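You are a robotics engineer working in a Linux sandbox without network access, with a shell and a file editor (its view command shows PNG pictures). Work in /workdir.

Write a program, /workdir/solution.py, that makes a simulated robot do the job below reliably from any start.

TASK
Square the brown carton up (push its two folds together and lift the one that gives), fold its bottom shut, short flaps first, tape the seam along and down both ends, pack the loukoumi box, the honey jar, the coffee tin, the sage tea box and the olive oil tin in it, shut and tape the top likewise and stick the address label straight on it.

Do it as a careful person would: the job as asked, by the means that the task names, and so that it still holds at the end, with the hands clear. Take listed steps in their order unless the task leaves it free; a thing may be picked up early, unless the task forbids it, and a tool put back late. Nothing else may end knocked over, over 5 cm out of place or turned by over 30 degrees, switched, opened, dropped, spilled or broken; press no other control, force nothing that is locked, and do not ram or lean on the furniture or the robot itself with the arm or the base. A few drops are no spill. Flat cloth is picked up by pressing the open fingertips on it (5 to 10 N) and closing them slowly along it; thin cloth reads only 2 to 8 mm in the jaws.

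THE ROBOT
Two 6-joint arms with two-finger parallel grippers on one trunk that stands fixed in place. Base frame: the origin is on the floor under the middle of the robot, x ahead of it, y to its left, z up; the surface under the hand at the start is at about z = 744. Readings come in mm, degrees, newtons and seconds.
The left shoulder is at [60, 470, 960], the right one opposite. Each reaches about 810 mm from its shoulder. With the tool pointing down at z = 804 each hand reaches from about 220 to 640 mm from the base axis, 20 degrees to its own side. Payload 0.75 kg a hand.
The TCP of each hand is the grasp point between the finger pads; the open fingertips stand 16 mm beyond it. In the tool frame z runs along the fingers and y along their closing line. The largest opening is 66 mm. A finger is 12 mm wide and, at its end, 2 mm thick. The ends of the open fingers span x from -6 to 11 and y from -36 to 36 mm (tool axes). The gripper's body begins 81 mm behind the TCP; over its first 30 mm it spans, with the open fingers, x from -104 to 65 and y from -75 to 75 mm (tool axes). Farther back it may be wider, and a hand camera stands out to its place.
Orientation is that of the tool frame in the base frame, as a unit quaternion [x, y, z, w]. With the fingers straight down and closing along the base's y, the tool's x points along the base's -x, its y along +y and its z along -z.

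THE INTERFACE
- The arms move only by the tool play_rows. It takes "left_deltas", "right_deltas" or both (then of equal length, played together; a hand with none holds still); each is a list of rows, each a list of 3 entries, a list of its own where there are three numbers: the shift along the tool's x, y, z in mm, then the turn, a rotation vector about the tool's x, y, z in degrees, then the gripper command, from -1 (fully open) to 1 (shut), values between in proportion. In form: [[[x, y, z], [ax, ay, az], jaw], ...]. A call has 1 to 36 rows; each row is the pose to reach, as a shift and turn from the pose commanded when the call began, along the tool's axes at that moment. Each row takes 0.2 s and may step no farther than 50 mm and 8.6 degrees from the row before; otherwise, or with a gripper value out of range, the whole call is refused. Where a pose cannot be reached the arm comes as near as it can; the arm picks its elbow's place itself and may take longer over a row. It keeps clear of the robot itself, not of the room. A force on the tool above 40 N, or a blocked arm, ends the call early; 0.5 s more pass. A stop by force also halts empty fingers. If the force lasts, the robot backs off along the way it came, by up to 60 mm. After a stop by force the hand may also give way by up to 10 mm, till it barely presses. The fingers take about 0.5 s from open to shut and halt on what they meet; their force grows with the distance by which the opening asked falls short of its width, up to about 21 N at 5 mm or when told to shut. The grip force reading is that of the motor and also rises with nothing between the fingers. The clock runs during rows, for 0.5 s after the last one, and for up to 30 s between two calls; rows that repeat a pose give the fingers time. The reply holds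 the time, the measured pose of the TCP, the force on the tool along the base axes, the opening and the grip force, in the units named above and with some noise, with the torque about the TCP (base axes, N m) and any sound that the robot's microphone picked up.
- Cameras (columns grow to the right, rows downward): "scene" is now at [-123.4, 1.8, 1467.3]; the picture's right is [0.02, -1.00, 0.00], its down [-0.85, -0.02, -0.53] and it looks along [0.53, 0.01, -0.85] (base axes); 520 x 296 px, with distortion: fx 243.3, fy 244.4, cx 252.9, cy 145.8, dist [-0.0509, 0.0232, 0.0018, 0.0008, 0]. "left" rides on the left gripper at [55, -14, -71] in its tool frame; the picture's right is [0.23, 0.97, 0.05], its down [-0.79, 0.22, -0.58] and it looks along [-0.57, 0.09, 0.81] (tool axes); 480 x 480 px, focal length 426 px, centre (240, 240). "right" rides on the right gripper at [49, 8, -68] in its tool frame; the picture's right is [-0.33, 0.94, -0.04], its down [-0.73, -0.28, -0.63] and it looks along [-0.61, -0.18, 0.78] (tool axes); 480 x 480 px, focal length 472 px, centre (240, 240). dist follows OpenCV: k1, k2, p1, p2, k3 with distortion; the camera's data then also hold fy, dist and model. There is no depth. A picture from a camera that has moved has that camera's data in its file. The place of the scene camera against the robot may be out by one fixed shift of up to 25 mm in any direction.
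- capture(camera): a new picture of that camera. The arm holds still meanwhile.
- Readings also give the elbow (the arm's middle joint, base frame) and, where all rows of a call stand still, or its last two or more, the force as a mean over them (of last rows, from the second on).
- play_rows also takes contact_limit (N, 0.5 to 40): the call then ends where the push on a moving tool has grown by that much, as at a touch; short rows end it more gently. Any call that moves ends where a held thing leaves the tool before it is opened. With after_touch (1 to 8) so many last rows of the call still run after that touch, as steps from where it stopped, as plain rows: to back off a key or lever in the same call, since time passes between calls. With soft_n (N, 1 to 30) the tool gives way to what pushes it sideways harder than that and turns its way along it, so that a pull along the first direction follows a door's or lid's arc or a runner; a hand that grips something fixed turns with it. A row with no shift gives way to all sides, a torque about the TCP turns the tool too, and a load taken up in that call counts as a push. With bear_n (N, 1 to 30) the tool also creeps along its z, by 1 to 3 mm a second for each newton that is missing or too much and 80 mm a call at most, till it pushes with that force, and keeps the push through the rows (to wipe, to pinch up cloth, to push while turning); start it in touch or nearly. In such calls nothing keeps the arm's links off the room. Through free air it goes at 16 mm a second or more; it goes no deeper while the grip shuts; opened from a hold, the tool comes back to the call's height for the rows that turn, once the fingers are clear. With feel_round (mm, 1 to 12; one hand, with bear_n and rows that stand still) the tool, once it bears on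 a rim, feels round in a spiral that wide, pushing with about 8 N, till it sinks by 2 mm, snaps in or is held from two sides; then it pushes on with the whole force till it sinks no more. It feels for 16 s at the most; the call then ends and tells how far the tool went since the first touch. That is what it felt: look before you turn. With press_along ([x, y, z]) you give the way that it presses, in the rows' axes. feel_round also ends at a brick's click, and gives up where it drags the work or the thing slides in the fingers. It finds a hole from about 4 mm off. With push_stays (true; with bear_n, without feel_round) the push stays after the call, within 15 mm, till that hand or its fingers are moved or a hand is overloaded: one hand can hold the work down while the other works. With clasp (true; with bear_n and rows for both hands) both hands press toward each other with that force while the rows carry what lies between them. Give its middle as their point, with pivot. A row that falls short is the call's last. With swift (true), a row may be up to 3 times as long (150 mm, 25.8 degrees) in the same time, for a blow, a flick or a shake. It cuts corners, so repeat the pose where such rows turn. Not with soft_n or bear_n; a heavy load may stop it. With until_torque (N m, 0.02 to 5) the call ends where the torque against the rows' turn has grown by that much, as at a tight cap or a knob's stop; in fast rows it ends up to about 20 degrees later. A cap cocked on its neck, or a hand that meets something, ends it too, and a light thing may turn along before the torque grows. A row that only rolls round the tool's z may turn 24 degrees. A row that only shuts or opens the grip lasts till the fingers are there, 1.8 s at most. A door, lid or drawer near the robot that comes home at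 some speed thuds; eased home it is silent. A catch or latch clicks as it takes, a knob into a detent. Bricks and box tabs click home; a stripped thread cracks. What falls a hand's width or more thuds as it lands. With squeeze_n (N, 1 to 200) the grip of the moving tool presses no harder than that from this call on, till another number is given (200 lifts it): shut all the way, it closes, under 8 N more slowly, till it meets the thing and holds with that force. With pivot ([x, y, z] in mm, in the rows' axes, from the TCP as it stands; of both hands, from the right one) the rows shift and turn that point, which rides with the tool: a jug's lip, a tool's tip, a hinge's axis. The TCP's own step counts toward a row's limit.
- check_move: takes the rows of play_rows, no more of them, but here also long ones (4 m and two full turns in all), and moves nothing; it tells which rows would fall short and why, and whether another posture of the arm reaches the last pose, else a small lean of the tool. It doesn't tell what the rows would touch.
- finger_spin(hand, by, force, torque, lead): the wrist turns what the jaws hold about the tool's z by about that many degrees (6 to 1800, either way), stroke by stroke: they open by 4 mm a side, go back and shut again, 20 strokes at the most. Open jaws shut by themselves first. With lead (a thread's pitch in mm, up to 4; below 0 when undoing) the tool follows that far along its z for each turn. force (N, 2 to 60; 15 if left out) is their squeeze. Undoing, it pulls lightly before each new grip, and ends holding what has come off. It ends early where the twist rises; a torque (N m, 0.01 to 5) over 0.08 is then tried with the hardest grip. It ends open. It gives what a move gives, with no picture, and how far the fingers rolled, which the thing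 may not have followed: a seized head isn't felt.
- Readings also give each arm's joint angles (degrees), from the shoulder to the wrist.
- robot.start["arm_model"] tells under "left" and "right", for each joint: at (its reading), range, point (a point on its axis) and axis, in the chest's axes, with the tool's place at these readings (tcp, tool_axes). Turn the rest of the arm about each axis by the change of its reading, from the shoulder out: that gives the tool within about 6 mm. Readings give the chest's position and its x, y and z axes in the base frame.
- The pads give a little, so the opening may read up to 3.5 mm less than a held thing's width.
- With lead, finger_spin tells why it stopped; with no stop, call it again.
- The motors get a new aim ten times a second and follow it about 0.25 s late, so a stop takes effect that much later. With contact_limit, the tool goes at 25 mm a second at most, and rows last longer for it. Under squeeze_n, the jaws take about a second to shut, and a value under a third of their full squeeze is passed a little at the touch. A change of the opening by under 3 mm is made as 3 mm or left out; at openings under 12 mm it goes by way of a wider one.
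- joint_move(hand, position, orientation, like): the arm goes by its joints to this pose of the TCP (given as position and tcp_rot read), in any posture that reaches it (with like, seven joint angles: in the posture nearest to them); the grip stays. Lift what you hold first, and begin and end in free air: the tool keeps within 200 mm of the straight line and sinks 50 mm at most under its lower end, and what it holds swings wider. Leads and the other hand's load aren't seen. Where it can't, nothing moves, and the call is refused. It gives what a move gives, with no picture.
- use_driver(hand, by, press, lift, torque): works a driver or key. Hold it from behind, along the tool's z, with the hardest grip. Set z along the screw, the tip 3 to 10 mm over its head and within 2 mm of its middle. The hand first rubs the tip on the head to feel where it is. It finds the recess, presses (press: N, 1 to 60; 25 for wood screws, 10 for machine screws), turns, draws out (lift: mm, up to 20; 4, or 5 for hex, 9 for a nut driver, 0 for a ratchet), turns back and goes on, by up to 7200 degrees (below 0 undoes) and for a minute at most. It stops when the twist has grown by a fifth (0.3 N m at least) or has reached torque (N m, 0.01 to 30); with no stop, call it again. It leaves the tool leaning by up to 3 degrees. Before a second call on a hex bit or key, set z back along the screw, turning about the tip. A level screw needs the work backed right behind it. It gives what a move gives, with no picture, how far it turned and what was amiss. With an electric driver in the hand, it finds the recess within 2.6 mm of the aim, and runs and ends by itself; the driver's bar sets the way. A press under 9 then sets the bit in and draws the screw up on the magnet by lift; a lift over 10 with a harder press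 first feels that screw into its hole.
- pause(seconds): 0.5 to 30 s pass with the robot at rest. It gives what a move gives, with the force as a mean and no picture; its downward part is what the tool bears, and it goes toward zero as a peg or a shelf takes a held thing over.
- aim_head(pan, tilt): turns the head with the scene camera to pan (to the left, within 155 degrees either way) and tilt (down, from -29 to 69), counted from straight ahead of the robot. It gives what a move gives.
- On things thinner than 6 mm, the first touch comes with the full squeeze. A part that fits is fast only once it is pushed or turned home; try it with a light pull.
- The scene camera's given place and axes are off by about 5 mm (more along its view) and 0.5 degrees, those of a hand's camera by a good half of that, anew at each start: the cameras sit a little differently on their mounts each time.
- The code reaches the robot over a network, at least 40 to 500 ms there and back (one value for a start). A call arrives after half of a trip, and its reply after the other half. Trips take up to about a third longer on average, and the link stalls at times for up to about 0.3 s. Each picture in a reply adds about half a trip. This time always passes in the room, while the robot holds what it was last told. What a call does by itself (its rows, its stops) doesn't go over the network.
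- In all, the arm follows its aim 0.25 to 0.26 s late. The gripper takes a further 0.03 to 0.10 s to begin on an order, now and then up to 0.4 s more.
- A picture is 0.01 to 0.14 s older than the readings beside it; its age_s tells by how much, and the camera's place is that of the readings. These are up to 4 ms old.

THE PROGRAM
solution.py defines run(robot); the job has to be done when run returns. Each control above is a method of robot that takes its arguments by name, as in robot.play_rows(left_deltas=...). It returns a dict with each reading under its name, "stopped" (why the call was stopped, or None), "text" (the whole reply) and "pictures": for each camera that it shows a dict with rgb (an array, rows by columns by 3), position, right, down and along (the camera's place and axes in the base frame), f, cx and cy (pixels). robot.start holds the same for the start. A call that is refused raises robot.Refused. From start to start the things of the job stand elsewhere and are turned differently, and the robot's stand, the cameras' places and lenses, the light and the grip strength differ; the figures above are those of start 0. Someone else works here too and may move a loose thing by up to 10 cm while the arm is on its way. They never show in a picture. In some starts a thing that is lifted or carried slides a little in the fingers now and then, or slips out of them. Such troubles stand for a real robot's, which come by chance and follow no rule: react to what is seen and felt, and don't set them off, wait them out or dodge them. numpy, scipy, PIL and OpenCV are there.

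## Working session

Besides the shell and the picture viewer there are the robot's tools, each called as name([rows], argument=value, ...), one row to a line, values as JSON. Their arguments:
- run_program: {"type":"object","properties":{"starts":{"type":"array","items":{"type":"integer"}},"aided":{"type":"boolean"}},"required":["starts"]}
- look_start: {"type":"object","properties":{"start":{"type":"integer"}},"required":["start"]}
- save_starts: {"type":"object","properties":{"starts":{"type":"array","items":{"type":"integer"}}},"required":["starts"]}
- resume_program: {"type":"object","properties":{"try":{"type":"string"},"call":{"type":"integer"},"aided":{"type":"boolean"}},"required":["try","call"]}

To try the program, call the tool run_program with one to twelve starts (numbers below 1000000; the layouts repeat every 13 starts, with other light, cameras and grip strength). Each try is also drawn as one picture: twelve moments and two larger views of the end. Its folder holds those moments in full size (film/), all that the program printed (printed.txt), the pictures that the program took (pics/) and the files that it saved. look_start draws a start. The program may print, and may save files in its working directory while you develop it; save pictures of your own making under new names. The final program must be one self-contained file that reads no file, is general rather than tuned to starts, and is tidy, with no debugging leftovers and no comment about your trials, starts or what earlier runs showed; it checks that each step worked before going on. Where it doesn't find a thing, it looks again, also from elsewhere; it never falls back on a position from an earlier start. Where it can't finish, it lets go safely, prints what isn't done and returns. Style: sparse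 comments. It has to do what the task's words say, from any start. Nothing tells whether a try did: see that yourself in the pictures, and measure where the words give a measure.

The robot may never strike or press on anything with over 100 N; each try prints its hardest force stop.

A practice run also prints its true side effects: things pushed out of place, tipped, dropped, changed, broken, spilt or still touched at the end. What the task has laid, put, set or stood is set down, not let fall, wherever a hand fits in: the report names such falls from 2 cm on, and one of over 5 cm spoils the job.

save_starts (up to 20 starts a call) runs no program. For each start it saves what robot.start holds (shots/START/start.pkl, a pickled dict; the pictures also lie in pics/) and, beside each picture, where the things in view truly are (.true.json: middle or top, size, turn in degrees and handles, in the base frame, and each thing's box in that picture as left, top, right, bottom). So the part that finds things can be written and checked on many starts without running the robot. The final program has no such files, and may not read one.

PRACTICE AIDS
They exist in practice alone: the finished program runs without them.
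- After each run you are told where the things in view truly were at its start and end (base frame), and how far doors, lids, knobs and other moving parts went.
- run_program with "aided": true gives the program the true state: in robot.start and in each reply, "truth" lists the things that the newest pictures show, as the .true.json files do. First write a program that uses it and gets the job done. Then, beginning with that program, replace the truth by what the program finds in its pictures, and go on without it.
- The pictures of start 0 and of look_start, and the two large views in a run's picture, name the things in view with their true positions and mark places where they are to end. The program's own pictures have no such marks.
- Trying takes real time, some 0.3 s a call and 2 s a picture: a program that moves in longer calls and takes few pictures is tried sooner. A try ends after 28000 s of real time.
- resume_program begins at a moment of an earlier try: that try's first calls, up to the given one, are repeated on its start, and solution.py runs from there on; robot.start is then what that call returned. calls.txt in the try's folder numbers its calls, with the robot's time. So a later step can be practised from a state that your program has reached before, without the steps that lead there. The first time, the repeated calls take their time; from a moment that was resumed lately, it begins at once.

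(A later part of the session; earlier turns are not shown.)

```bash
cd /workdir && wc -l src/*.py && cat mk mkf && cat src/pack.py
```

```text
   157 src/calib.py
    98 src/carton.py
   159 src/dev.py
    96 src/dev0.py
   293 src/fit.py
   216 src/job.py
   141 src/kin.py
   107 src/label.py
   207 src/motion.py
   156 src/pack.py
   236 src/plan.py
   110 src/shut.py
   292 src/sight.py
   133 src/square.py
   124 src/tape.py
   123 src/turn.py
  2648 total
#!/bin/bash
cd /workdir; cat src/{kin,calib,motion,plan,carton,fit,sight,square,turn,pack,shut,tape,label,job,dev}.py ph.py "$@" > solution.py; python3 -m py_compile solution.py
#!/bin/bash
cd /workdir; cat src/{kin,calib,motion,plan,carton,fit,sight,square,turn,pack,shut,tape,label,job}.py | grep -v -e '# DEV' -e '^ *self.spy()' -e '^ *self.debug(' > solution.py; python3 -m py_compile solution.py; wc -l solution.py


# ---------------------------------------------------------------- packing

# Where each thing goes in the carton (along, across), and the heading, tilt and sideways lean with which the hand fits in.
LAYOUT = {"loukoumi box": (75, 17, 78, 26, 18), "honey jar": (-72, -39, 230, 33, 0), "coffee tin": (8, -40, 232, 32, 0),
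          "sage tea box": (25, 36, 90, 27, 0), "olive oil tin": (-57, 37, 123, 27, 0)}


def grip(thing, tilt, toward, lean=0):
    """The way down to a grip near the thing's top; with a lean, it comes down beside its place and is turned in on one edge."""
    flat = turn_z(toward)
    M = rot(flat[:, 0], -lean)
    middle = thing.p + (np.abs(M @ flat)[2] - Z) @ thing.size / 2 * Z
    way = Way(middle + (thing.size[2] / 2 - 5 - 0.0022 * tilt ** 2) * M[:, 2], M @ leaning(tilt, toward))
    return [Way(way.p + flat @ vec(-0.7 * lean, lean, up), turn_z(-1.1 * lean) @ way.R) for up in (75, 35 - 1.6 * lean)] + [way]


def carrying(thing, there, tilt, start, turn, height, lean=0):
    """The path that takes a thing there, with its foot at this height between."""
    take, put = grip(thing, tilt, start), grip(there, tilt, start + turn, lean)
    a, b = take[-1].p, put[0].p
    level = a[2] + height - thing.p[2] + thing.size[2] / 2
    over = [Way(vec(*(a + t * (b - a))[:2], level), grip(there, tilt, start + t * turn, t * t * lean)[0].R)
            for t in np.linspace(0, 1, 7)]
    return take + over + put


class Packing(Handling):
    def carry(self, arm, thing, plan, width, gape, release):
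        (ways, q), boxes = plan, self.carton.boxes() + [thing.box()]
        self.park(self.other(arm), boxes)
        self.travel(arm, q[0], boxes, jaw_for(gape))
        self.check_carton()
        self.move(arm, ways[1], step=10, free=True)
        off = self.confirm(arm, thing)
        ways = [Way(w.p + off, w.R) for w in ways[:4]] + ways[4:]
        self.move(arm, back(ways[2], 0, 25), ways[2], step=9)
        self.grasp(arm, thing.name, width, 8, 10 if "box" in thing.name else 15)
        try:
            self.move(arm, *ways[3:-3], step=20, free=True)
            self.move(arm, ways[-3], step=12, free=True)
            self.move(arm, *ways[-2:], step=9)
            expect(arm.width > width - 9, f"the {thing.name} has slipped out")
            expect(arm.p[2] < arm.aim.p[2] + 14, f"the {thing.name} does not go down")
        except Trouble:
            if arm.width > width - 9:
                k = min(range(3, len(ways) - 3), key=lambda k: norm(ways[k].p - arm.p))
                self.move(arm, *ways[k:1:-1], step=12)
            raise
        self.jaws(arm, jaw_for(release), squeeze_n=200)
        self.move(arm, back(ways[-1], 0, 35), ways[-3], ways[-4], step=14)

    def berth(self, thing):
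        """The thing at its place in the carton, and the hand's tilt, heading and lean there."""
        c, (s, n, toward, tilt, lean) = self.carton, LAYOUT[thing.name]
        changes = grid((-4, 0, 4), (-8, -4, 0, 4, 8), (-8, -4, 0, 4, 8))
        floor = vec(*c.middle[:2], self.table + 6 + thing.size[2] / 2)
        kinds = [(thing.at(floor + c.R @ vec(s, 0, n + a), 0), tilt + d, c.yaw + toward + b, lean) for a, b, d in changes]
        options = [[back(grip(*kind)[0], 0, up) for up in range(85, -76, -32)] for kind in kinds]
        ways, _ = self.choose(self.right, options, c.boxes(), min(66, thing.size[1] + 20),
                              np.abs(changes) @ [0.4, 0.1, 0.1] * (1 + lean / 3), room=8, least=-8, mate=False)
        return kinds[options.index(ways)]

    def plan_packing(self, thing, there, tilt, toward, lean):
        options = [carrying(thing, there, tilt, start, (toward - start) % 360 - around, self.table + 205, lean)
                   for start in thing.yaw + np.arange(0, 360, 20 if thing.round else 180) for around in (0, 360)]
        return self.choose(self.right, options, [self.carton.boxes()] * 9 + [[]] * 4, 66, mate=False, room=8, least=3)

    def handovers(self, thing, berth):
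        """Free places within both hands' reach from which the right hand can pack this thing."""
        spots, places = [], []
        for x, y in product(range(240, 560, 25), range(-150, 180, 25)):
            p = vec(x, y, thing.p[2] - 1)
            room = min(self.room_at(p), distance(p, self.carton.boxes()) - 45) - thing.size[0] / 2
            if room > 8:
                spots.append((max(norm(p - shoulder(hand)) for hand in SIDE) - 2 * min(room, 45), *p))
        for (cost, *p), yaw in product(sorted(spots)[:40], range(0, 180, 180 if thing.round else 20)):
            with suppress(Trouble):
                self.plan_packing(thing.at(p, yaw), *berth)
                places.append((thing.at(p, yaw), 0.03 * cost - self.rating[0]))
            if len(places) > (8 if thing.round else 30):
                break
        return places

    def draw_out(self, thing):
        """Takes a hemmed-in thing by one end and draws it along the table into the open."""
        arm, boxes, box = self.left, self.carton.boxes(), thing.box()
        rim = box.p + (grid((-1, -.5, 0, .5, 1), (-1, 0, 1), [0]) * box.half) @ box.R.T
        rim, u = np.vstack([rim, rim + 50 * Z]), box.R[:, 0]

        def room(shift):
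            gaps = [distance(rim + t * shift, self.obstacles() + boxes).min() for t in np.linspace(0, 1, 6)]
            return min(gaps[-1], self.table_at(box.p + shift) - 30) * (min(gaps) >= min(gaps[0] - 1, 8))

        shift = max((far * turn_z(a)[:, 0] for a in range(0, 360, 15) for far in (20, 35, 50)), key=room)
        kinds, options = grid((0, 15, 30, 45), (0, 180), (-.7, -.4, .4, .7), (0, -12, 12)), []
        for tilt, turn, end, lean in kinds:
            way = grip(thing, tilt, thing.yaw + turn)[2]
            options.append([Way(way.p + end * box.half[0] * u + t * shift + up * Z, rot(u, lean) @ way.R)
                            for t, up in ((0, 75), (0, 50), (0, 25), (0, 0), (1, 2), (1, 75))])
        ways, q = self.choose(arm, options, boxes, 66, np.abs(kinds) @ [0.02, 0, 3, 0.25], room=8, least=-4, mate=False)
        self.park(self.right, boxes)
        self.travel(arm, q[0], boxes + [box], OPEN)
        self.check_thing(thing.name)
        self.move(arm, ways[2], step=10, free=True)
        self.move(arm, ways[3], step=8)
        self.grasp(arm, thing.name, thing.size[1], 8, 6)
        self.move(arm, ways[4], step=6)
        self.jaws(arm, OPEN, squeeze_n=200)
        self.move(arm, ways[5])
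        self.things[thing.name] = thing.at(thing.p + shift, thing.yaw)
        self.confirm(arm, self.things[thing.name], 99)
        self.park(arm, boxes + [self.things[thing.name].box()])

    def bring_near(self, thing, berth):
        boxes, places, plans = self.carton.boxes(), self.handovers(thing, berth), []
        expect(places, f"no place from which to pack the {thing.name}")
        sides = [0] if thing.round or thing.size[0] > 60 else [0, 90]
        for arm, tilt, side, play in product(self.arms, (12, 28, 42, 56, 70), sides, (26, 11)):
            width = thing.size[0 if side else 1]
            gape = min(width + play, 66)
            skews = [0] if thing.round or gape < width + 20 else [0, -20, 20]
            starts = list(product(thing.yaw + side + np.arange(0, 360, 15 if thing.round else 180), skews))
            ends = [(there, there.yaw + side + k, cost) for there, cost in places
                    for k in range(0, 360, 30 if thing.round else 180)]
            with suppress(Trouble):
                takes = [grip(thing, tilt, start + skew) for start, skew in starts]
                costs = np.array([0.4 * abs(skew) for _, skew in starts])
                start = sum(starts[takes.index(self.choose(arm, takes, boxes, gape, costs, 10, 1, False)[0])])
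                merit = self.rating[0] - 0.1 * tilt + 0.3 * (gape - width)
                if all(merit > plan[0] for plan in plans):
                    paths = [carrying(thing, there, tilt, start, wrap(end - start), self.table + 100) for there, end, _ in ends]
                    plan = self.choose(arm, paths, boxes, gape, np.array([e[2] for e in ends]), 10, 1, False)
                    plans.append((merit + self.rating[0], arm, plan, ends[paths.index(plan[0])][0], width, gape))
        if not plans:
            expect(not thing.round, f"no way to fetch the {thing.name}")
            return self.draw_out(thing)
        _, arm, plan, there, width, gape = max(plans, key=lambda p: p[0])
        self.carry(arm, thing, plan, width, gape, gape)
        self.note(there.at(there.p + Z, there.yaw))
        self.park(self.left, boxes)

    def pack(self, name):
        for _ in range(4):
            thing = self.see_thing(name)
            del self.room[name]
            berth, plan = self.berth(thing), None
            with suppress(Trouble):
                plan = self.plan_packing(thing, *berth)
            if plan:
                return self.carry(self.right, thing, plan, thing.size[1], 66, thing.size[1] + 12)
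            self.bring_near(thing, berth)
        raise Trouble(f"no way to pack the {name}")
```

```bash
cd /workdir && cat src/turn.py src/job.py
```

```text
# ---------------------------------------------------------------- moving the carton

FACING = -92.0


class Handling(Squaring):
    clasp = 7

    def stand_up(self, spot):
        """Takes the lying carton by its upper flap and stands it on its foot."""
        c, arm = self.carton, self.right
        start, goal = c.middle, vec(*spot[:2], self.table + c.stand - 1)

        def turn(t):
            return turn_z(t * wrap(FACING - c.yaw)) @ rot(c.R[:, 0], -90 * t)

        def carried(w, t, high=True):
            at = start + t * (goal - start)
            return Way((vec(*at[:2], self.table + 170) if high else at) + turn(t) @ (w.p - start), turn(t) @ w.R)

        def hold(s, slant, flip, dip=0):
            crease, along, way, out = c.flap(BACK, HEAD, -dip)
            return tip_at(crease + s * along + 45 * way, frame(rot(out, slant) @ -way, y=flip * out))

        options, costs = [], []
        for s, slant, flip, dip in product((0, 25, -25), range(-10, 61, 10), (1, -1), (0, 12, 24)):
            w, first = hold(s, slant, flip), back(hold(s, slant, flip, dip), 0, 15 - 0.9 * dip)
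            down, clear = carried(w, 1, False), (55 + 10 * sind(slant)) / cosd(slant)
            options.append([back(first, clear, 85), back(first, clear), back(first, 20), hold(s, slant, flip, dip),
                            *[carried(w, t) for t in np.linspace(dip / 90, 1, 7)], down, back(down, 75)])
            costs.append(0.05 * abs(s) + 0.03 * abs(slant - 25) + 0.1 * dip)
        self.park(self.left, c.boxes())
        ways = self.approach(arm, options, [c.boxes()] * 2 + [[]] * 11, OPEN, costs=np.array(costs), room=8)
        self.check_carton()
        self.move(arm, *ways[:3], step=12)
        self.jaws(arm, SHUT, 4)
        self.carton, self.guesses = c.moved(goal + Z, turn(1)), [c]
        self.move(arm, *ways[3:-2], step=14, turn=4)
        self.move(arm, ways[-2], step=7)
        self.see_carton(4)

    def let_go_of_flap(self):
        self.jaws(self.right, jaw_for(40))
        self.move(self.right, back(self.right.aim, 75))
        self.see_carton()

    def lay_over(self):
        """Clasps the end walls with the fingertips and lays the carton on its side, its foot toward the robot."""
        c = self.carton
        a, n, turn = c.R[:, 0], c.R[:, 2], rot(c.R[:, 0], -90)
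        steps = [(0, 40, 145, 0), (0, 12, 131.5, 0), (0, 0, 131.5, 0), (0, 0, 131.5, 11),
                 *[(t, 0, 172, 11) for t in np.linspace(0, 1, 5)], (1, 0, 83, 11), (1, 0, 84, 0), (1, 40, 110, 0)]

        def way(arm, roll, t, out, height, push):
            inward, M = -c.wall(LEFT if arm is self.left else RIGHT)[2], rot(a, -90 * t)
            R = rot(np.cross(Z, inward), 5) @ M @ leaning(90, heading(inward), roll)
            at = vec(*c.middle[:2], self.table + height) + M @ (-(124 + out) * inward - 48 * n + 18 * Z)
            return Way(at - R @ vec(2, 0, TIP), R, jaw_for(24), push * M @ inward)

        paths = {arm: self.approach(arm, [[way(arm, roll, *s) for s in steps] for roll in range(0, 360, 15)],
                                    [c.boxes()] + [[]] * (len(steps) - 1), jaw_for(24)) for arm in self.arms}
        self.check_carton()
        self.carton, self.guesses = c.moved(vec(*c.middle[:2], self.table + 84), turn).upended(), [c]
        self.move_both(paths, step=8, turn=5)
        self.see_carton()

    def plan_slide(self, hold, shift, by):
        """Paths on which the open hands clasp the carton by opposite walls or corners and move it."""
        c, plans, merit = self.carton, {}, 0.15 * abs(by) + 3 * len(hold)
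        merit -= (len(hold) == 1) * 0.02 * (self.clasp - 7) * abs(shift @ c.wall(hold[0])[1])
        steps = [(0, 35, 65, 0), (0, 25, 0, 0), (0, 0, 0, 0), *[(t, 0, 0, self.clasp) for t in (0, *np.linspace(0, 1, 5), 1)],
                 (1, 0, 0, 0), (1, 25, 0, 0), (1, 35, 65, 0)]
        slants = ((0, 0), (0, 40), (-10, 20), (10, 20), (-22, 0), (22, 0)) if len(hold) == 2 else ((0, 0),)
        leans = [(tilt, roll, *slant) for tilt, roll, slant in product((3, 14, 25, 40, 55, 68), (0, 180), slants)]
        costs = np.array([0.1 * abs(skew) + 0.06 * follow for _, _, skew, follow in leans])
        stages = [c.moved(c.middle + t * shift, turn_z(t * by)) for t, *_ in steps]
        for arm, walls in zip(self.arms, (hold, [(wall + 2) % 4 for wall in hold])):
            outward = sum(c.wall(wall)[2] for wall in walls)
            edge = sum(c.wall(wall)[0] - c.middle for wall in walls) + BOARD * outward

            def way(tilt, roll, skew, follow, t, out, up, push):
                M, skew = turn_z(t * by), skew + np.clip(by, -follow, follow) * (0.5 - t)
                inward, out = M @ unit(-outward), out + 6 * cosd(tilt) + max(0, 0.6 * (19 - tilt))
                at = c.middle + t * shift + M @ edge + 33 * (len(hold) - 1) * turn_z(-skew) @ inward - out * inward
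                return tip_at(at + (up + 22 - 0.3 * tilt) * Z, leaning(tilt, heading(inward) + skew, roll), OPEN,
                              -push * M @ unit(edge))

            boxes = [stage.boxes(*walls, *product(walls, (HEAD, FOOT)), depth=65) for stage in stages]
            plans[arm] = self.choose(arm, [[way(*lean, *s) for s in steps] for lean in leans], boxes, 66, costs,
                                     room=8, mate=False)
            merit += self.rating[0]
        return merit, by, plans

    def slide(self, spot, by):
        """Moves the carton to the spot and turns it by as much of the angle as the hands can in one go."""
        c, found = self.carton, []
        shift = vec(*(spot - c.middle)[:2], 0)
        holds = [[wall, (wall + 1) % 4][:n] for wall in range(4) for n in (1, 2)]
        for turn, hold in product(np.sign(by) * np.arange(min(abs(by), 90), min(abs(by), 10) - 0.1, -10), holds):
            askew = wrap(heading(sum(c.wall(wall)[2] for wall in hold)) + turn / 2 - 112)
            if abs(askew) + abs(turn) / 2 < 30 + 20 * len(hold):
                with suppress(Trouble):
                    found.append(self.plan_slide(hold, shift, turn))
        expect(found, "no way to move the carton")
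        _, turn, plans = max(found, key=lambda f: f[0] + 3 * (f[1] == by))
        paths = self.start_both(plans, c.boxes(), OPEN)
        self.check_carton()
        self.carton, self.guesses = c.moved(c.middle + shift, turn_z(turn)), [c]
        self.move_both(paths, step=12)
        now = self.see_carton()
        if norm(now.middle - c.middle - shift) + 2 * abs(wrap(now.yaw - c.yaw - turn)) > 6 + 0.5 * (norm(shift) + 2 * abs(turn)):
            self.clasp = min(self.clasp + 3, 18)

    def place(self, spot, slack=12):
        """Brings the standing carton to the spot, its front wall toward the robot."""
        for _ in range(9 + int(self.leeway)):
            by = wrap(FACING - self.carton.yaw - 60) + 60
            if abs(by) < 2 + slack / 6 and norm((spot - self.carton.middle)[:2]) < slack:
                return
            self.slide(spot, by)
        raise Trouble("the carton does not get to its place")


class Job(Labelling):
    def attempt(self, step, *args, tries=6):
        for left in range(tries - 1, -1, -1):
            try:
                if left < tries - 1:
                    self.let_go()
                    self.find_carton()
                return step(*args)
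            except Trouble as why:
                if not left:
                    raise
                print(f"Once more, as {why}.")

    def let_go(self):
        """Puts back what the hands hold and takes them out of the way."""
        boxes = [box for c in self.carton_states() for box in c.boxes()]
        for arm in self.arms:
            if arm is self.right and self.gun and arm.width > 15:
                self.withdraw(arm, boxes)
                self.put_gun_back()
            arm.load, arm.push_at, arm.held = 0.0, np.zeros(3), []
            self.jaws(arm, jaw_for(arm.width + 12), squeeze_n=200)
            self.withdraw(arm, boxes)
        self.gun = None
        for arm in self.arms:
            self.park(arm, boxes, OPEN)

    def best_place(self, places, steps, fair, patience=40):
        """Of these places, each with a cost, the one at which the steps can be done best."""
        found = []
        for cost, place in sorted(places, key=lambda place: place[0])[:10 * patience]:
            if len(found) >= patience or any(merit > fair - cost for merit, _ in found):
                break
            with suppress(Trouble):
                rehearsal = Rehearsal(self, self.carton)
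                steps(rehearsal, place)
                found.append((rehearsal.merit - cost, place))
        expect(found, "there is no room to work on the carton")
        self.rating = max(found, key=lambda f: f[0])
        return self.rating[1]

    def free_slide(self, goal):
        """Whether the carton can be slid there without meeting anything."""
        c = self.carton
        rim = np.vstack([b.p + (grid((-1, -.5, 0, .5, 1), (-1, 0, 1), [0]) * b.half) @ b.R.T for b in c.boxes()]) - c.middle
        path = np.array([c.middle + t * (goal.middle - c.middle) + rim @ turn_z(t * wrap(goal.yaw - c.yaw)).T
                         for t in np.linspace(0, 1, 5)])
        gaps = np.array([distance(path, [b]).min(1) for b in self.obstacles() if b is not PLATFORM])
        return (gaps >= np.minimum(gaps[:, :1] - 1, 15)).all() and path[-1, :, 0].min() > 165

    def place_for_squaring(self):
        c, places = self.carton, []
        for dx, dy, yaw in product(range(-140, 141, 20), range(-120, 121, 20), (c.yaw, -84, -93, -102)):
            k = c.moved(c.middle + vec(dx, dy, 0), turn_z(yaw - c.yaw))
            stretch = norm(k.p - 120 * k.R[:, 0] - shoulder("left"))
            if stretch < 740 and all(self.table_at(k.p + k.R @ vec(s, -55, 0)) > 8 for s in (-130, 80, 290)) and self.free_slide(k):
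                away = np.hypot(dx, dy) + 3 * abs(yaw - c.yaw)
                places.append((1.5 * (away > 0) + 0.015 * away + 0.05 * max(stretch - 660, 0) + 0.1 * abs(yaw + 92), k))

        def steps(job, place):
            job.carton = place
            job.unfold()
            job.lock()

        return self.best_place(places, steps, -15.5)

    def at_best_spot(self, steps, near=(390, -160), patience=4):
        """Does the steps at the spot for the standing carton where they go best."""
        spots = []
        for x, y in product(range(340, 541, 25), range(-100, -301, -25)):
            p = vec(x, y, self.table + 30)
            room, edge = distance(p, sum(self.room.values(), [])), self.table_at(p)
            if edge > 95:
                spots.append((0.05 * norm(p[:2] - near) + 0.3 * max(180 - room, 0) + 0.15 * max(145 - edge, 0), p))
        return steps(self, self.best_place(spots, steps, 0, patience))

    def square_up(self):
        for _ in range(5 * (self.carton.opening < 10)):
            goal = self.place_for_squaring()
            if np.allclose(goal.p, self.carton.p):
                break
            self.drag(goal)
        if self.carton.opening < 68:
            self.unfold()
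            self.lock()

    def fold(self, spot):
        if self.carton.lying:
            self.stand_up(spot)
            self.fold_left_flap()
            self.let_go_of_flap()
        else:
            self.place(spot)
        if self.carton.flaps[FRONT, HEAD] < 42:
            self.fold_flaps()
        expect(all(self.carton.flaps[wall, HEAD] > (30, 60)[wall % 2] for wall in range(4)), "the flaps are not all folded in")

    def tape(self, spot, slack):
        self.place(spot, slack)
        self.lay_strip()

    def turn_over(self, spot):
        if self.carton.stand > 100:
            self.place(spot, 35)
            self.lay_over()

    def set_upright(self, spot):
        if self.carton.lying:
            self.stand_up(spot)
            self.let_go_of_flap()
        self.place(spot, 30)

    def pack_at(self, spot, name):
        self.see_carton()
        self.place(spot, 30)
        self.pack(name)

    def shut(self, spot):
        self.attempt(self.fold, spot)
        self.attempt(self.tape, spot, 30)

    def tape_other_end(self, spot):
        self.carton = self.carton.half_turned()
        self.attempt(self.tape, spot, 12)
        self.attempt(self.turn_over, spot)

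    def fill(self, spot):
        self.attempt(self.set_upright, spot)
        for name in GOODS:
            self.attempt(self.pack_at, spot, name)
        self.clasp = max(self.clasp, 11)

    def address(self, spot):
        self.attempt(self.place, spot)
        self.check_label(self.attempt(self.lay_label))


class Rehearsal(Job):
    """Plans the steps without moving, to rate a place for the carton."""

    leeway = 0.0

    def __init__(self, job, carton):
        vars(self).update(vars(job), carton=carton, room=dict(job.room), things=dict(job.things), merit=0.0, ratings={})
        self.left, self.right = self.arms = copy(job.left), copy(job.right)
        for arm in self.arms:
            self.travel(arm, arm.solve(vec(330, 480 * arm.side, 1040), DOWN))

    def attempt(self, step, *args, **how):
        return step(*args)

    def choose(self, *args, **how):
        ways, q = super().choose(*args, **how)
        self.ratings[tuple(q[0])] = self.rating[0] - 1.5
        self.merit += how.get("here", False) * self.rating[0]
        return ways, q

    def travel(self, arm, goal, boxes=(), jaw=None, pace=1.0):
        self.merit += self.ratings.get(tuple(goal), 0)
        _, _, p, R = chain(arm.name, goal)
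        self.play({arm: [(Way(p + arm.trim[6:9], R, arm.aim.jaw if jaw is None else jaw), goal, arm.trail, (p, R))]}, {})

    def play(self, rows, options):
        for arm, r in rows.items():
            arm.aim, arm.aim_q, arm.trail, arm.sent = r[-1]
            arm.p, arm.R, arm.width = arm.aim.p, arm.aim.R, 33 * (1 - arm.aim.jaw)

    def grasp(self, arm, name, width, *args):
        self.jaws(arm, jaw_for(width))

    def see_carton(self, *args, **how):
        return self.carton

    def see_thing(self, name):
        return self.note(self.things[name])

    def confirm(self, *args):
        return np.zeros(3)

    def see_gun(self):
        self.hang_gun(*hanging(*USUAL_HANG))

    def see_label(self, *args):
        return np.zeros(3), 0.0

    def check_carton(self, *args):
        pass

    check_thing = check_strip = check_carton
    spy = check_strip  # DEV


STEPS = {"finding the things": Job.survey,
         "squaring the carton up": lambda job: job.attempt(job.square_up),
         "shutting and taping its bottom": lambda job: job.at_best_spot(Job.shut),
         "taping the bottom's other end": lambda job: job.at_best_spot(Job.tape_other_end),
         "packing": lambda job: job.at_best_spot(Job.fill, (420, -230), 1),
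         "shutting and taping its top": lambda job: job.at_best_spot(Job.shut),
         "taping the top's other end": lambda job: job.at_best_spot(Job.tape_other_end),
         "sticking the label on straight": lambda job: job.at_best_spot(Job.address, job.carton.middle[:2])}


def run(robot):
    job, to_do = Job(robot), list(STEPS)
    try:
        while to_do:
            STEPS[to_do[0]](job)
            del to_do[0]
    except Trouble as why:
        print(f"Stopped, as {why}. Not done: {', '.join(to_do)}.")
        job.label = None
    for _ in range(3):
        with suppress(Trouble):
            return job.let_go()
```

```bash
cd /workdir && cat src/square.py src/tape.py
```

```text
# ---------------------------------------------------------------- squaring up

# Opening, lift of the right fold and push between the folds.
UNFOLDING = [(2, 0, 0), *[(2, lift, 8) for lift in (0, 0.7, 1.4, 2.1, 2.8, 16)], (12, 0, 15), (17, 0, 15), (26, 0, 8),
             (38, 0, 4), (52, 0, 3), (66, 0, 3), (80, 0, 3), (90, 0, 2)]
GIVEN = 11


class Squaring(Sight):
    vigour = 0

    def drag(self, goal):
        """Slides the flat carton under the fingertips of both hands."""
        c, plans = self.carton, {}
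        steps = [(0, 100, 0, 0), (0, 14, 0, 0), (0, 4, 6, 0), (0, 4, 6, 5), (1, 4, 6, 5), (1, 4, 6, 0), (1, 14, 0, 0), (1, 100, 0, 0)]

        def way(arm, R, t, up, press, pull):
            a, b = (vec(*(k.middle - (20 + 135 * arm.side) * k.R[:, 0])[:2], self.table + 4 + up) for k in (c, goal))
            return tip_at(a + 1.1 * t * (b - a), turn_z(t * wrap(goal.yaw - c.yaw)) @ R, push=pull * (b - a) / (norm(b - a) + 5) - press * Z)

        leans = grid((0, 15, 30, 45), range(0, 360, 30), (0, 180))
        for arm in self.arms:
            plans[arm] = self.choose(arm, [[way(arm, leaning(*lean), *s) for s in steps] for lean in leans],
                                     touched(c.boxes(), 40), 66, 0.05 * leans[:, 0], mate=False)
        paths = self.start_both(plans, c.boxes(), OPEN)
        self.check_carton()
        self.debug("goal", goal.middle, goal.yaw)
        self.move_both(paths, step=6, turn=2)
        self.carton = goal
        self.see_carton(0.1)

    def plan_unfolding(self):
        """The fingers rest on the table so that their corners meet the folds at the height of the creases."""
        c, plans, vigour = self.carton, [], self.vigour
        a, b, _ = c.R.T

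        def stage(slide, opening):
            k = c.but(opening=opening)
            return k.moved(k.middle + np.interp(opening, (50, 88), (0, slide)) * a)

        def stop(n, slide, lean, rise, opening, lift, push, out=0, up=0):
            tilt, rise = np.interp(opening, (50, 88), (25 + lean / 12, 46)), np.interp(opening, (50, 80), (0, rise))
            at = stage(slide, opening).p - (123 + 0.7 * out - rise * cosd(opening) / sind(opening)) * a + n * b
            up += 9 * sind(tilt) - 1 + rise
            return tip_at(vec(*at[:2], self.table + up), rot(a, lean) @ leaning(tilt, c.yaw), jaw_for(2),
                          (push + vigour * (push > 10)) * a - 5 * (push > 5) * Z)

        def ram(n, slide, tilt, roll, skew, opening, lift, push, out=0, up=0, press=0):
            p, along, *_ = stage(slide, opening).wall(RIGHT)
            R, gape = leaning(tilt, c.yaw + 180 + skew, roll), 8.1 / sind(tilt) - 4 + 5 * (opening > 45)
            at = p + 80 * along + n * b + (out + 8 * abs(sind(skew))) * a + (lift + up - 2) * Z
            return tip_at(at - (gape / 2 + 2) * np.sign(R[2, 1]) * R[:, 1], R, jaw_for(gape),
                          -(push + vigour * (push > 10)) * a - press * Z)

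        steps = [(2, 0, 0, 9, 95), (2, 0, 0, 9, 22), (2, 0, 0, 9), *UNFOLDING]
        if c.opening > 10:
            steps = [(max(opening, c.opening), 0, min(push, 5), *rest) for opening, _, push, *rest in steps]
        stops, rams = grid((0, 12, 24), (25, 60)), grid((35, 29), (90, -90), (0, -18, 18, -35, 35))
        for n, slide in product((-30, 0, 30), (50, 0)):
            boxes = [touched(stage(slide, s[0]).boxes(), 50) for s in steps]
            with suppress(Trouble):
                left = self.choose(self.left, [[stop(n, slide, *kind, *s) for s in steps] for kind in stops], boxes, 2,
                                   stops @ [0.05, 0.02], room=8, mate=False)
                merit = self.rating[0] + 0.3 * min(left[1][:3 + GIVEN, 2].min() - 60, 0)
                options = [[ram(n, slide, *kind, *s) for s in steps + [(93, 0, 2, 0, 0, 15)]] for kind in rams]
                right = self.choose(self.right, options, boxes + boxes[-1:], 14, np.abs(rams - [35, 0, 0]) @ [0.3, 0, 0.1],
                                    room=8, mate=False)
                plans.append((merit + self.rating[0], {self.left: left, self.right: right}))
        expect(plans, "no room to push the carton's folds together")
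        return max(plans, key=lambda plan: plan[0])[1]

    def feel_table(self, ways):
        """How far above each hand's way its fingertips meet the table."""
        heights, found = {arm: [99, 99] for arm in ways}, {}
        for up in range(6, -13, -2):
            paths = {arm: [back(way, 0, up)] for arm, way in ways.items() if arm not in found}
            if not paths:
                break
            self.move_both(paths, step=4)
            for arm in paths:
                heights[arm].append(arm.tip[2] - ways[arm].p[2] - TIP * ways[arm].R[2, 2])
                if heights[arm][-1] > max(up + 4, heights[arm][-3] - 1.2):
                    found[arm] = heights[arm][-1]
        self.debug("table", *[10 * vec(*heights[arm][2:], found.get(arm, 99)) for arm in ways])
        return {arm: found.get(arm, 0.0) for arm in ways}

    def unfold(self):
        c, plans = self.carton, self.plan_unfolding()
        paths = self.start_both(plans, c.boxes(), jaw_for(16))
        self.check_carton()
        self.move_both({arm: ways[:1] for arm, ways in paths.items()}, step=12, free=True)
        raised = self.feel_table({arm: ways[1] for arm, ways in paths.items()})
        paths = {arm: [Way(w.p + (raised[arm] - 1 - 0.5 * arm.side) * Z, w.R, w.jaw, w.push) for w in ways]
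                 for arm, ways in paths.items()}
        self.move_both({arm: ways[:3] for arm, ways in paths.items()}, step=4)
        self.move_both({arm: ways[3:2 + GIVEN] for arm, ways in paths.items()}, step=4)
        try:
            self.carton = c.but(opening=max(c.opening, UNFOLDING[GIVEN - 1][0]))
            expect(self.see_carton(4).opening > 25, "the carton's folds do not give")
        except Trouble:
            self.carton, self.vigour = c, self.vigour + 4
            self.move_both({arm: [Way(w.p, w.R, push=0.4 * w.push) for w in ways[GIVEN:6:-1]] +
                            [back(ways[7], by, up, jaw_for(40)) for by, up in ((0, 8), (25, 8), (30, 70))] for arm, ways in paths.items()}, step=6)
            raise
        self.move_both({arm: ways[2 + GIVEN:] for arm, ways in paths.items()}, step=6)
        fold = self.left.tip + 3 * c.R[:, 0]
        self.carton = Carton(c.p + ((fold - c.p) @ c.R[:, 0] + 120) * c.R[:, 0], c.R, 93)
        self.spy()
        left, a = self.left.aim, c.R[:, 0]
        self.move(self.left, *[Way(left.p - out * a + up * Z, left.R) for out, up in ((10, 0), (32, 2), (45, 70))], step=6)
        self.spy()
        self.see_carton(4)

    def lock(self):
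        """Bends in the left short flap, which keeps the walls from springing back."""
        c, arm = self.carton, self.left
        steps = [(-35, 62), (0, 58), (35, 62), (58, 68), (78, 72), (45, 62), (10, 62), (-35, 62)]

        def on(angle, radius, height, tilt, skew, roll):
            crease, _, way, out = c.flap(LEFT, HEAD, angle)
            return tip_at(crease + radius * way + 3 * out + height * Z, leaning(tilt, c.yaw + skew, roll),
                          push=-max(0, angle - 30) / 25 * out)

        options = [[on(*step, *kind) for step in steps]
                   for kind in product((10, 40), (82, 68, 54, 42), (0, 15, 30, 45), range(0, 360, 45))]
        boxes = [c.but({(LEFT, HEAD): max(angle, 38 * (k > 4))}).boxes(LEFT, (LEFT, HEAD), depth=65) for k, (angle, _) in enumerate(steps)]
        self.move(arm, *self.approach(arm, options, boxes, SHUT, room=8, least=0), step=8)
        self.spy()
        self.move(self.right, *[back(self.right.aim, by, up) for by, up in ((0, 6), (40, -15), (110, -15))], step=6)
        self.carton = c.but({(LEFT, HEAD): 36}, 81)
        expect(self.see_carton(5).opening > 68, "the carton does not stay square")


# ---------------------------------------------------------------- taping

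class Taping(Shutting):
    def gun_path(self, inward, first, swing):
        """From the gun's place up till it hangs from the jaws; it turns in them while its nose rests on the table."""
        home = self.things[GUN]
        nose = vec(*home.p[:2], self.table) + turn_z(home.yaw) @ (HANDLE + 200 * X)
        near = inward * unit((shoulder("right") - home.p) * [1, 1, 0])
        steps = ((85, 0, first, 0), (40, 0, first, 0), (0, 0, first, 0), (80, 0, (first + 45) / 2, swing / 2),
                 (156, 0, 45, swing), (206, .4, 28, swing), (246, 1, 0, swing))
        return [Way(nose - (182 + 0.4 * first) * turn_z(home.yaw + turn)[:, 0] + (up + 8 - first / 11) * Z + share * near,
                    leaning(tilt, home.yaw + turn)) for up, share, tilt, turn in steps]

    def take_gun(self):
        arm = self.right
        self.see_thing(GUN)
        lying = self.room.pop(GUN)
        kinds = grid((0, 50, 100, 160, -50), (45, 35, 25, 12, 0), (0, 20, -20))
        self.gun_ways, q = self.choose(arm, [self.gun_path(*kind) for kind in kinds], self.carton.boxes(), 66,
                                       np.abs(kinds - [0, 30, 0]) @ [0.02, 0.07, 0.15])
        self.travel(arm, q[0], self.carton.boxes() + lying, OPEN)
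        self.check_thing(GUN)
        self.move(arm, self.gun_ways[1], step=12, free=True)
        self.move(arm, self.gun_ways[2], step=10)
        self.grasp(arm, "tape gun", 22, 5)
        arm.load, arm.load_at = 2.0, vec(-40, 16, 40)
        self.move(arm, *self.gun_ways[3:5], step=8)
        arm.load, arm.load_at = 3.5, vec(0, 16, 125)
        self.move(arm, *self.gun_ways[5:], step=12)
        self.see_gun()

    def gun_way(self, roller, lean, toward, push=NO_PUSH):
        """The roller at this place, its axis level, the handle leaning toward a heading."""
        p, R = self.gun
        go = turn_z(toward)[:, 0]
        axis = np.cross(Z, go)
        tool = rot(axis, lean) @ np.column_stack([-Z, -go, axis]) @ R.T
        self.right.push_at = p + R @ ROLLER
        return Way(roller - tool @ self.right.push_at, tool, push=push)

    def swing_gun(self, roller, lean):
        """Brings the roller over the carton with the gun hanging all the way."""
        (p, R), aim, c = self.gun, self.right.aim, self.carton
        nose, _, axis = (aim.R @ R).T
        go = unit(np.cross(axis, Z))
        now = np.r_[aim.p + aim.R @ (p + R @ ROLLER), np.degrees(np.arctan2(-nose @ go, -nose[2])), heading(go)]
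        goal = np.r_[roller, lean, now[4] + wrap(c.yaw - now[4])]
        vias = [goal + np.r_[c.R @ vec(s, 10, n), -less, 0] for s, n, less in product((170, 230), (0, -50, -100), (10, 25))]
        options = [[self.gun_way(g[:3], *g[3:]) for g in (*np.linspace(now, via, 6)[1:], *np.linspace(via, goal, 6)[1:])]
                   for via in vias]
        ways, _ = self.choose(self.right, options, c.boxes(), least=-8, here=True)
        self.move(self.right, *ways, step=18, turn=4, free=True)

    def put_gun_back(self):
        arm, ways = self.right, self.gun_ways
        self.move(arm, ways[6], ways[5], back(ways[4], 0, 15), step=14, turn=4)
        arm.load, arm.load_at = 2.0, vec(-40, 16, 40)
        self.move(arm, ways[3], back(ways[2], 0, 2), step=8)
        arm.load, arm.push_at, arm.held, self.gun = 0.0, np.zeros(3), [], None
        self.jaws(arm, OPEN)
        self.move(arm, back(ways[2], 0, 100))
        self.see_thing(GUN)

    def hold_seam(self):
        c, arm = self.carton, self.left
        kinds = grid((45, 60, 68), (0, 12, 25), (0, 180))
        options = [[tip_at(c.middle + (55 + up) * Z - (90 - 33 * sind(skew)) * c.R[:, 0], leaning(tilt, c.yaw + skew, roll),
                           push=-push * Z) for up, push in ((80, 0), (40, 0), (0, 4), (0, 12))] for tilt, skew, roll in kinds]
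        shut = c.folded(90, 90, 90)
        boxes = [c.boxes(), [], [], touched(shut.boxes(), 60)]
        ways = self.approach(arm, options, boxes, OPEN, costs=0.25 * kinds[:, 1], room=8, least=-2)
        self.check_carton()
        self.move(arm, *ways, step=8)
        self.carton = shut
        c = self.see_carton()
        expect(abs((arm.tip - c.middle) @ c.across) < 20, "the left hand does not hold both flaps down")

    def lay_strip(self):
        """Tape from beyond the seam's middle to its right end and down that wall."""
        self.take_gun()
        self.hold_seam()
        c, arm = self.carton, self.right
        a, top = c.R[:, 0], c.middle + 64.5 * Z
        self.swing_gun(top - 40 * a + 35 * Z, 38)
        self.see_gun()

        def way(s, z, lean, down=0, against=0):
            return self.gun_way(top + s * a + z * Z, lean, c.yaw, -down * Z - against * a)

        def roll(*steps):
            self.move(arm, *[way(*step) for step in steps], step=6, turn=4)

        roll((-40, 4, 38))
        level = 0
        for s in (-40, -40, -38, 0, 122):
            roll((s, level, 37.2 - s / 54, 7))
            level -= np.clip(1.3 * (arm.aim.p - arm.p)[2], -1, 3) * (s < 100)
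        self.spy()
        leans = vec(88, 85, 82, 79)
        options = [[way(128, -1, 52), way(120, -26, lean), way(120, -60, lean)] for lean in leans]
        ways, _ = self.choose(arm, options, costs=88 - leans, mate=False, here=True)
        lean, wall = leans[options.index(ways)], 134
        roll((128, level / 2 - 1, 52, 4, 1), (137, -8, 74, 1, 1), (139, -26, lean, 1))
        for z in (-26, -28, -39, -50, -60):
            roll((wall, z, lean, 1, 6.5))
            wall -= np.clip(1.3 * (arm.aim.p - arm.p) @ a, -1, 6)
        self.debug(lean, wall, level)
        self.spy()
        roll((160, -59, lean - 5), (175, -60, 30), (235, -45, 15))
        self.move(self.left, back(self.left.aim, 0, 15), back(self.left.aim, 40, 80))
        self.put_gun_back()
        self.check_strip()

    def check_strip(self):
        c = self.carton
        self.face(self.right, c.middle + c.R @ vec(300, -200, 0), c.middle + c.R @ vec(80, -45, 0), c.boxes())
        self.see_carton()
        patches = [(range(s, s + 40, 3), [-52.5], side * np.arange(5, 11)) for s in (-20, 65) for side in (1, -1)]
        patches.append(([124], range(-33, -20, 2), range(-8, 9, 2)))
        warmth = [self.contrast(grid(s, z, n), grid(s, z, (-62, -54, -46, 46, 54, 62)), [1, -0.5, 0]) for s, z, n in patches]
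        self.debug(100 * vec(*warmth))
        expect(min(warmth) > 0.035, "the tape does not lie along the seam and down the end")
```

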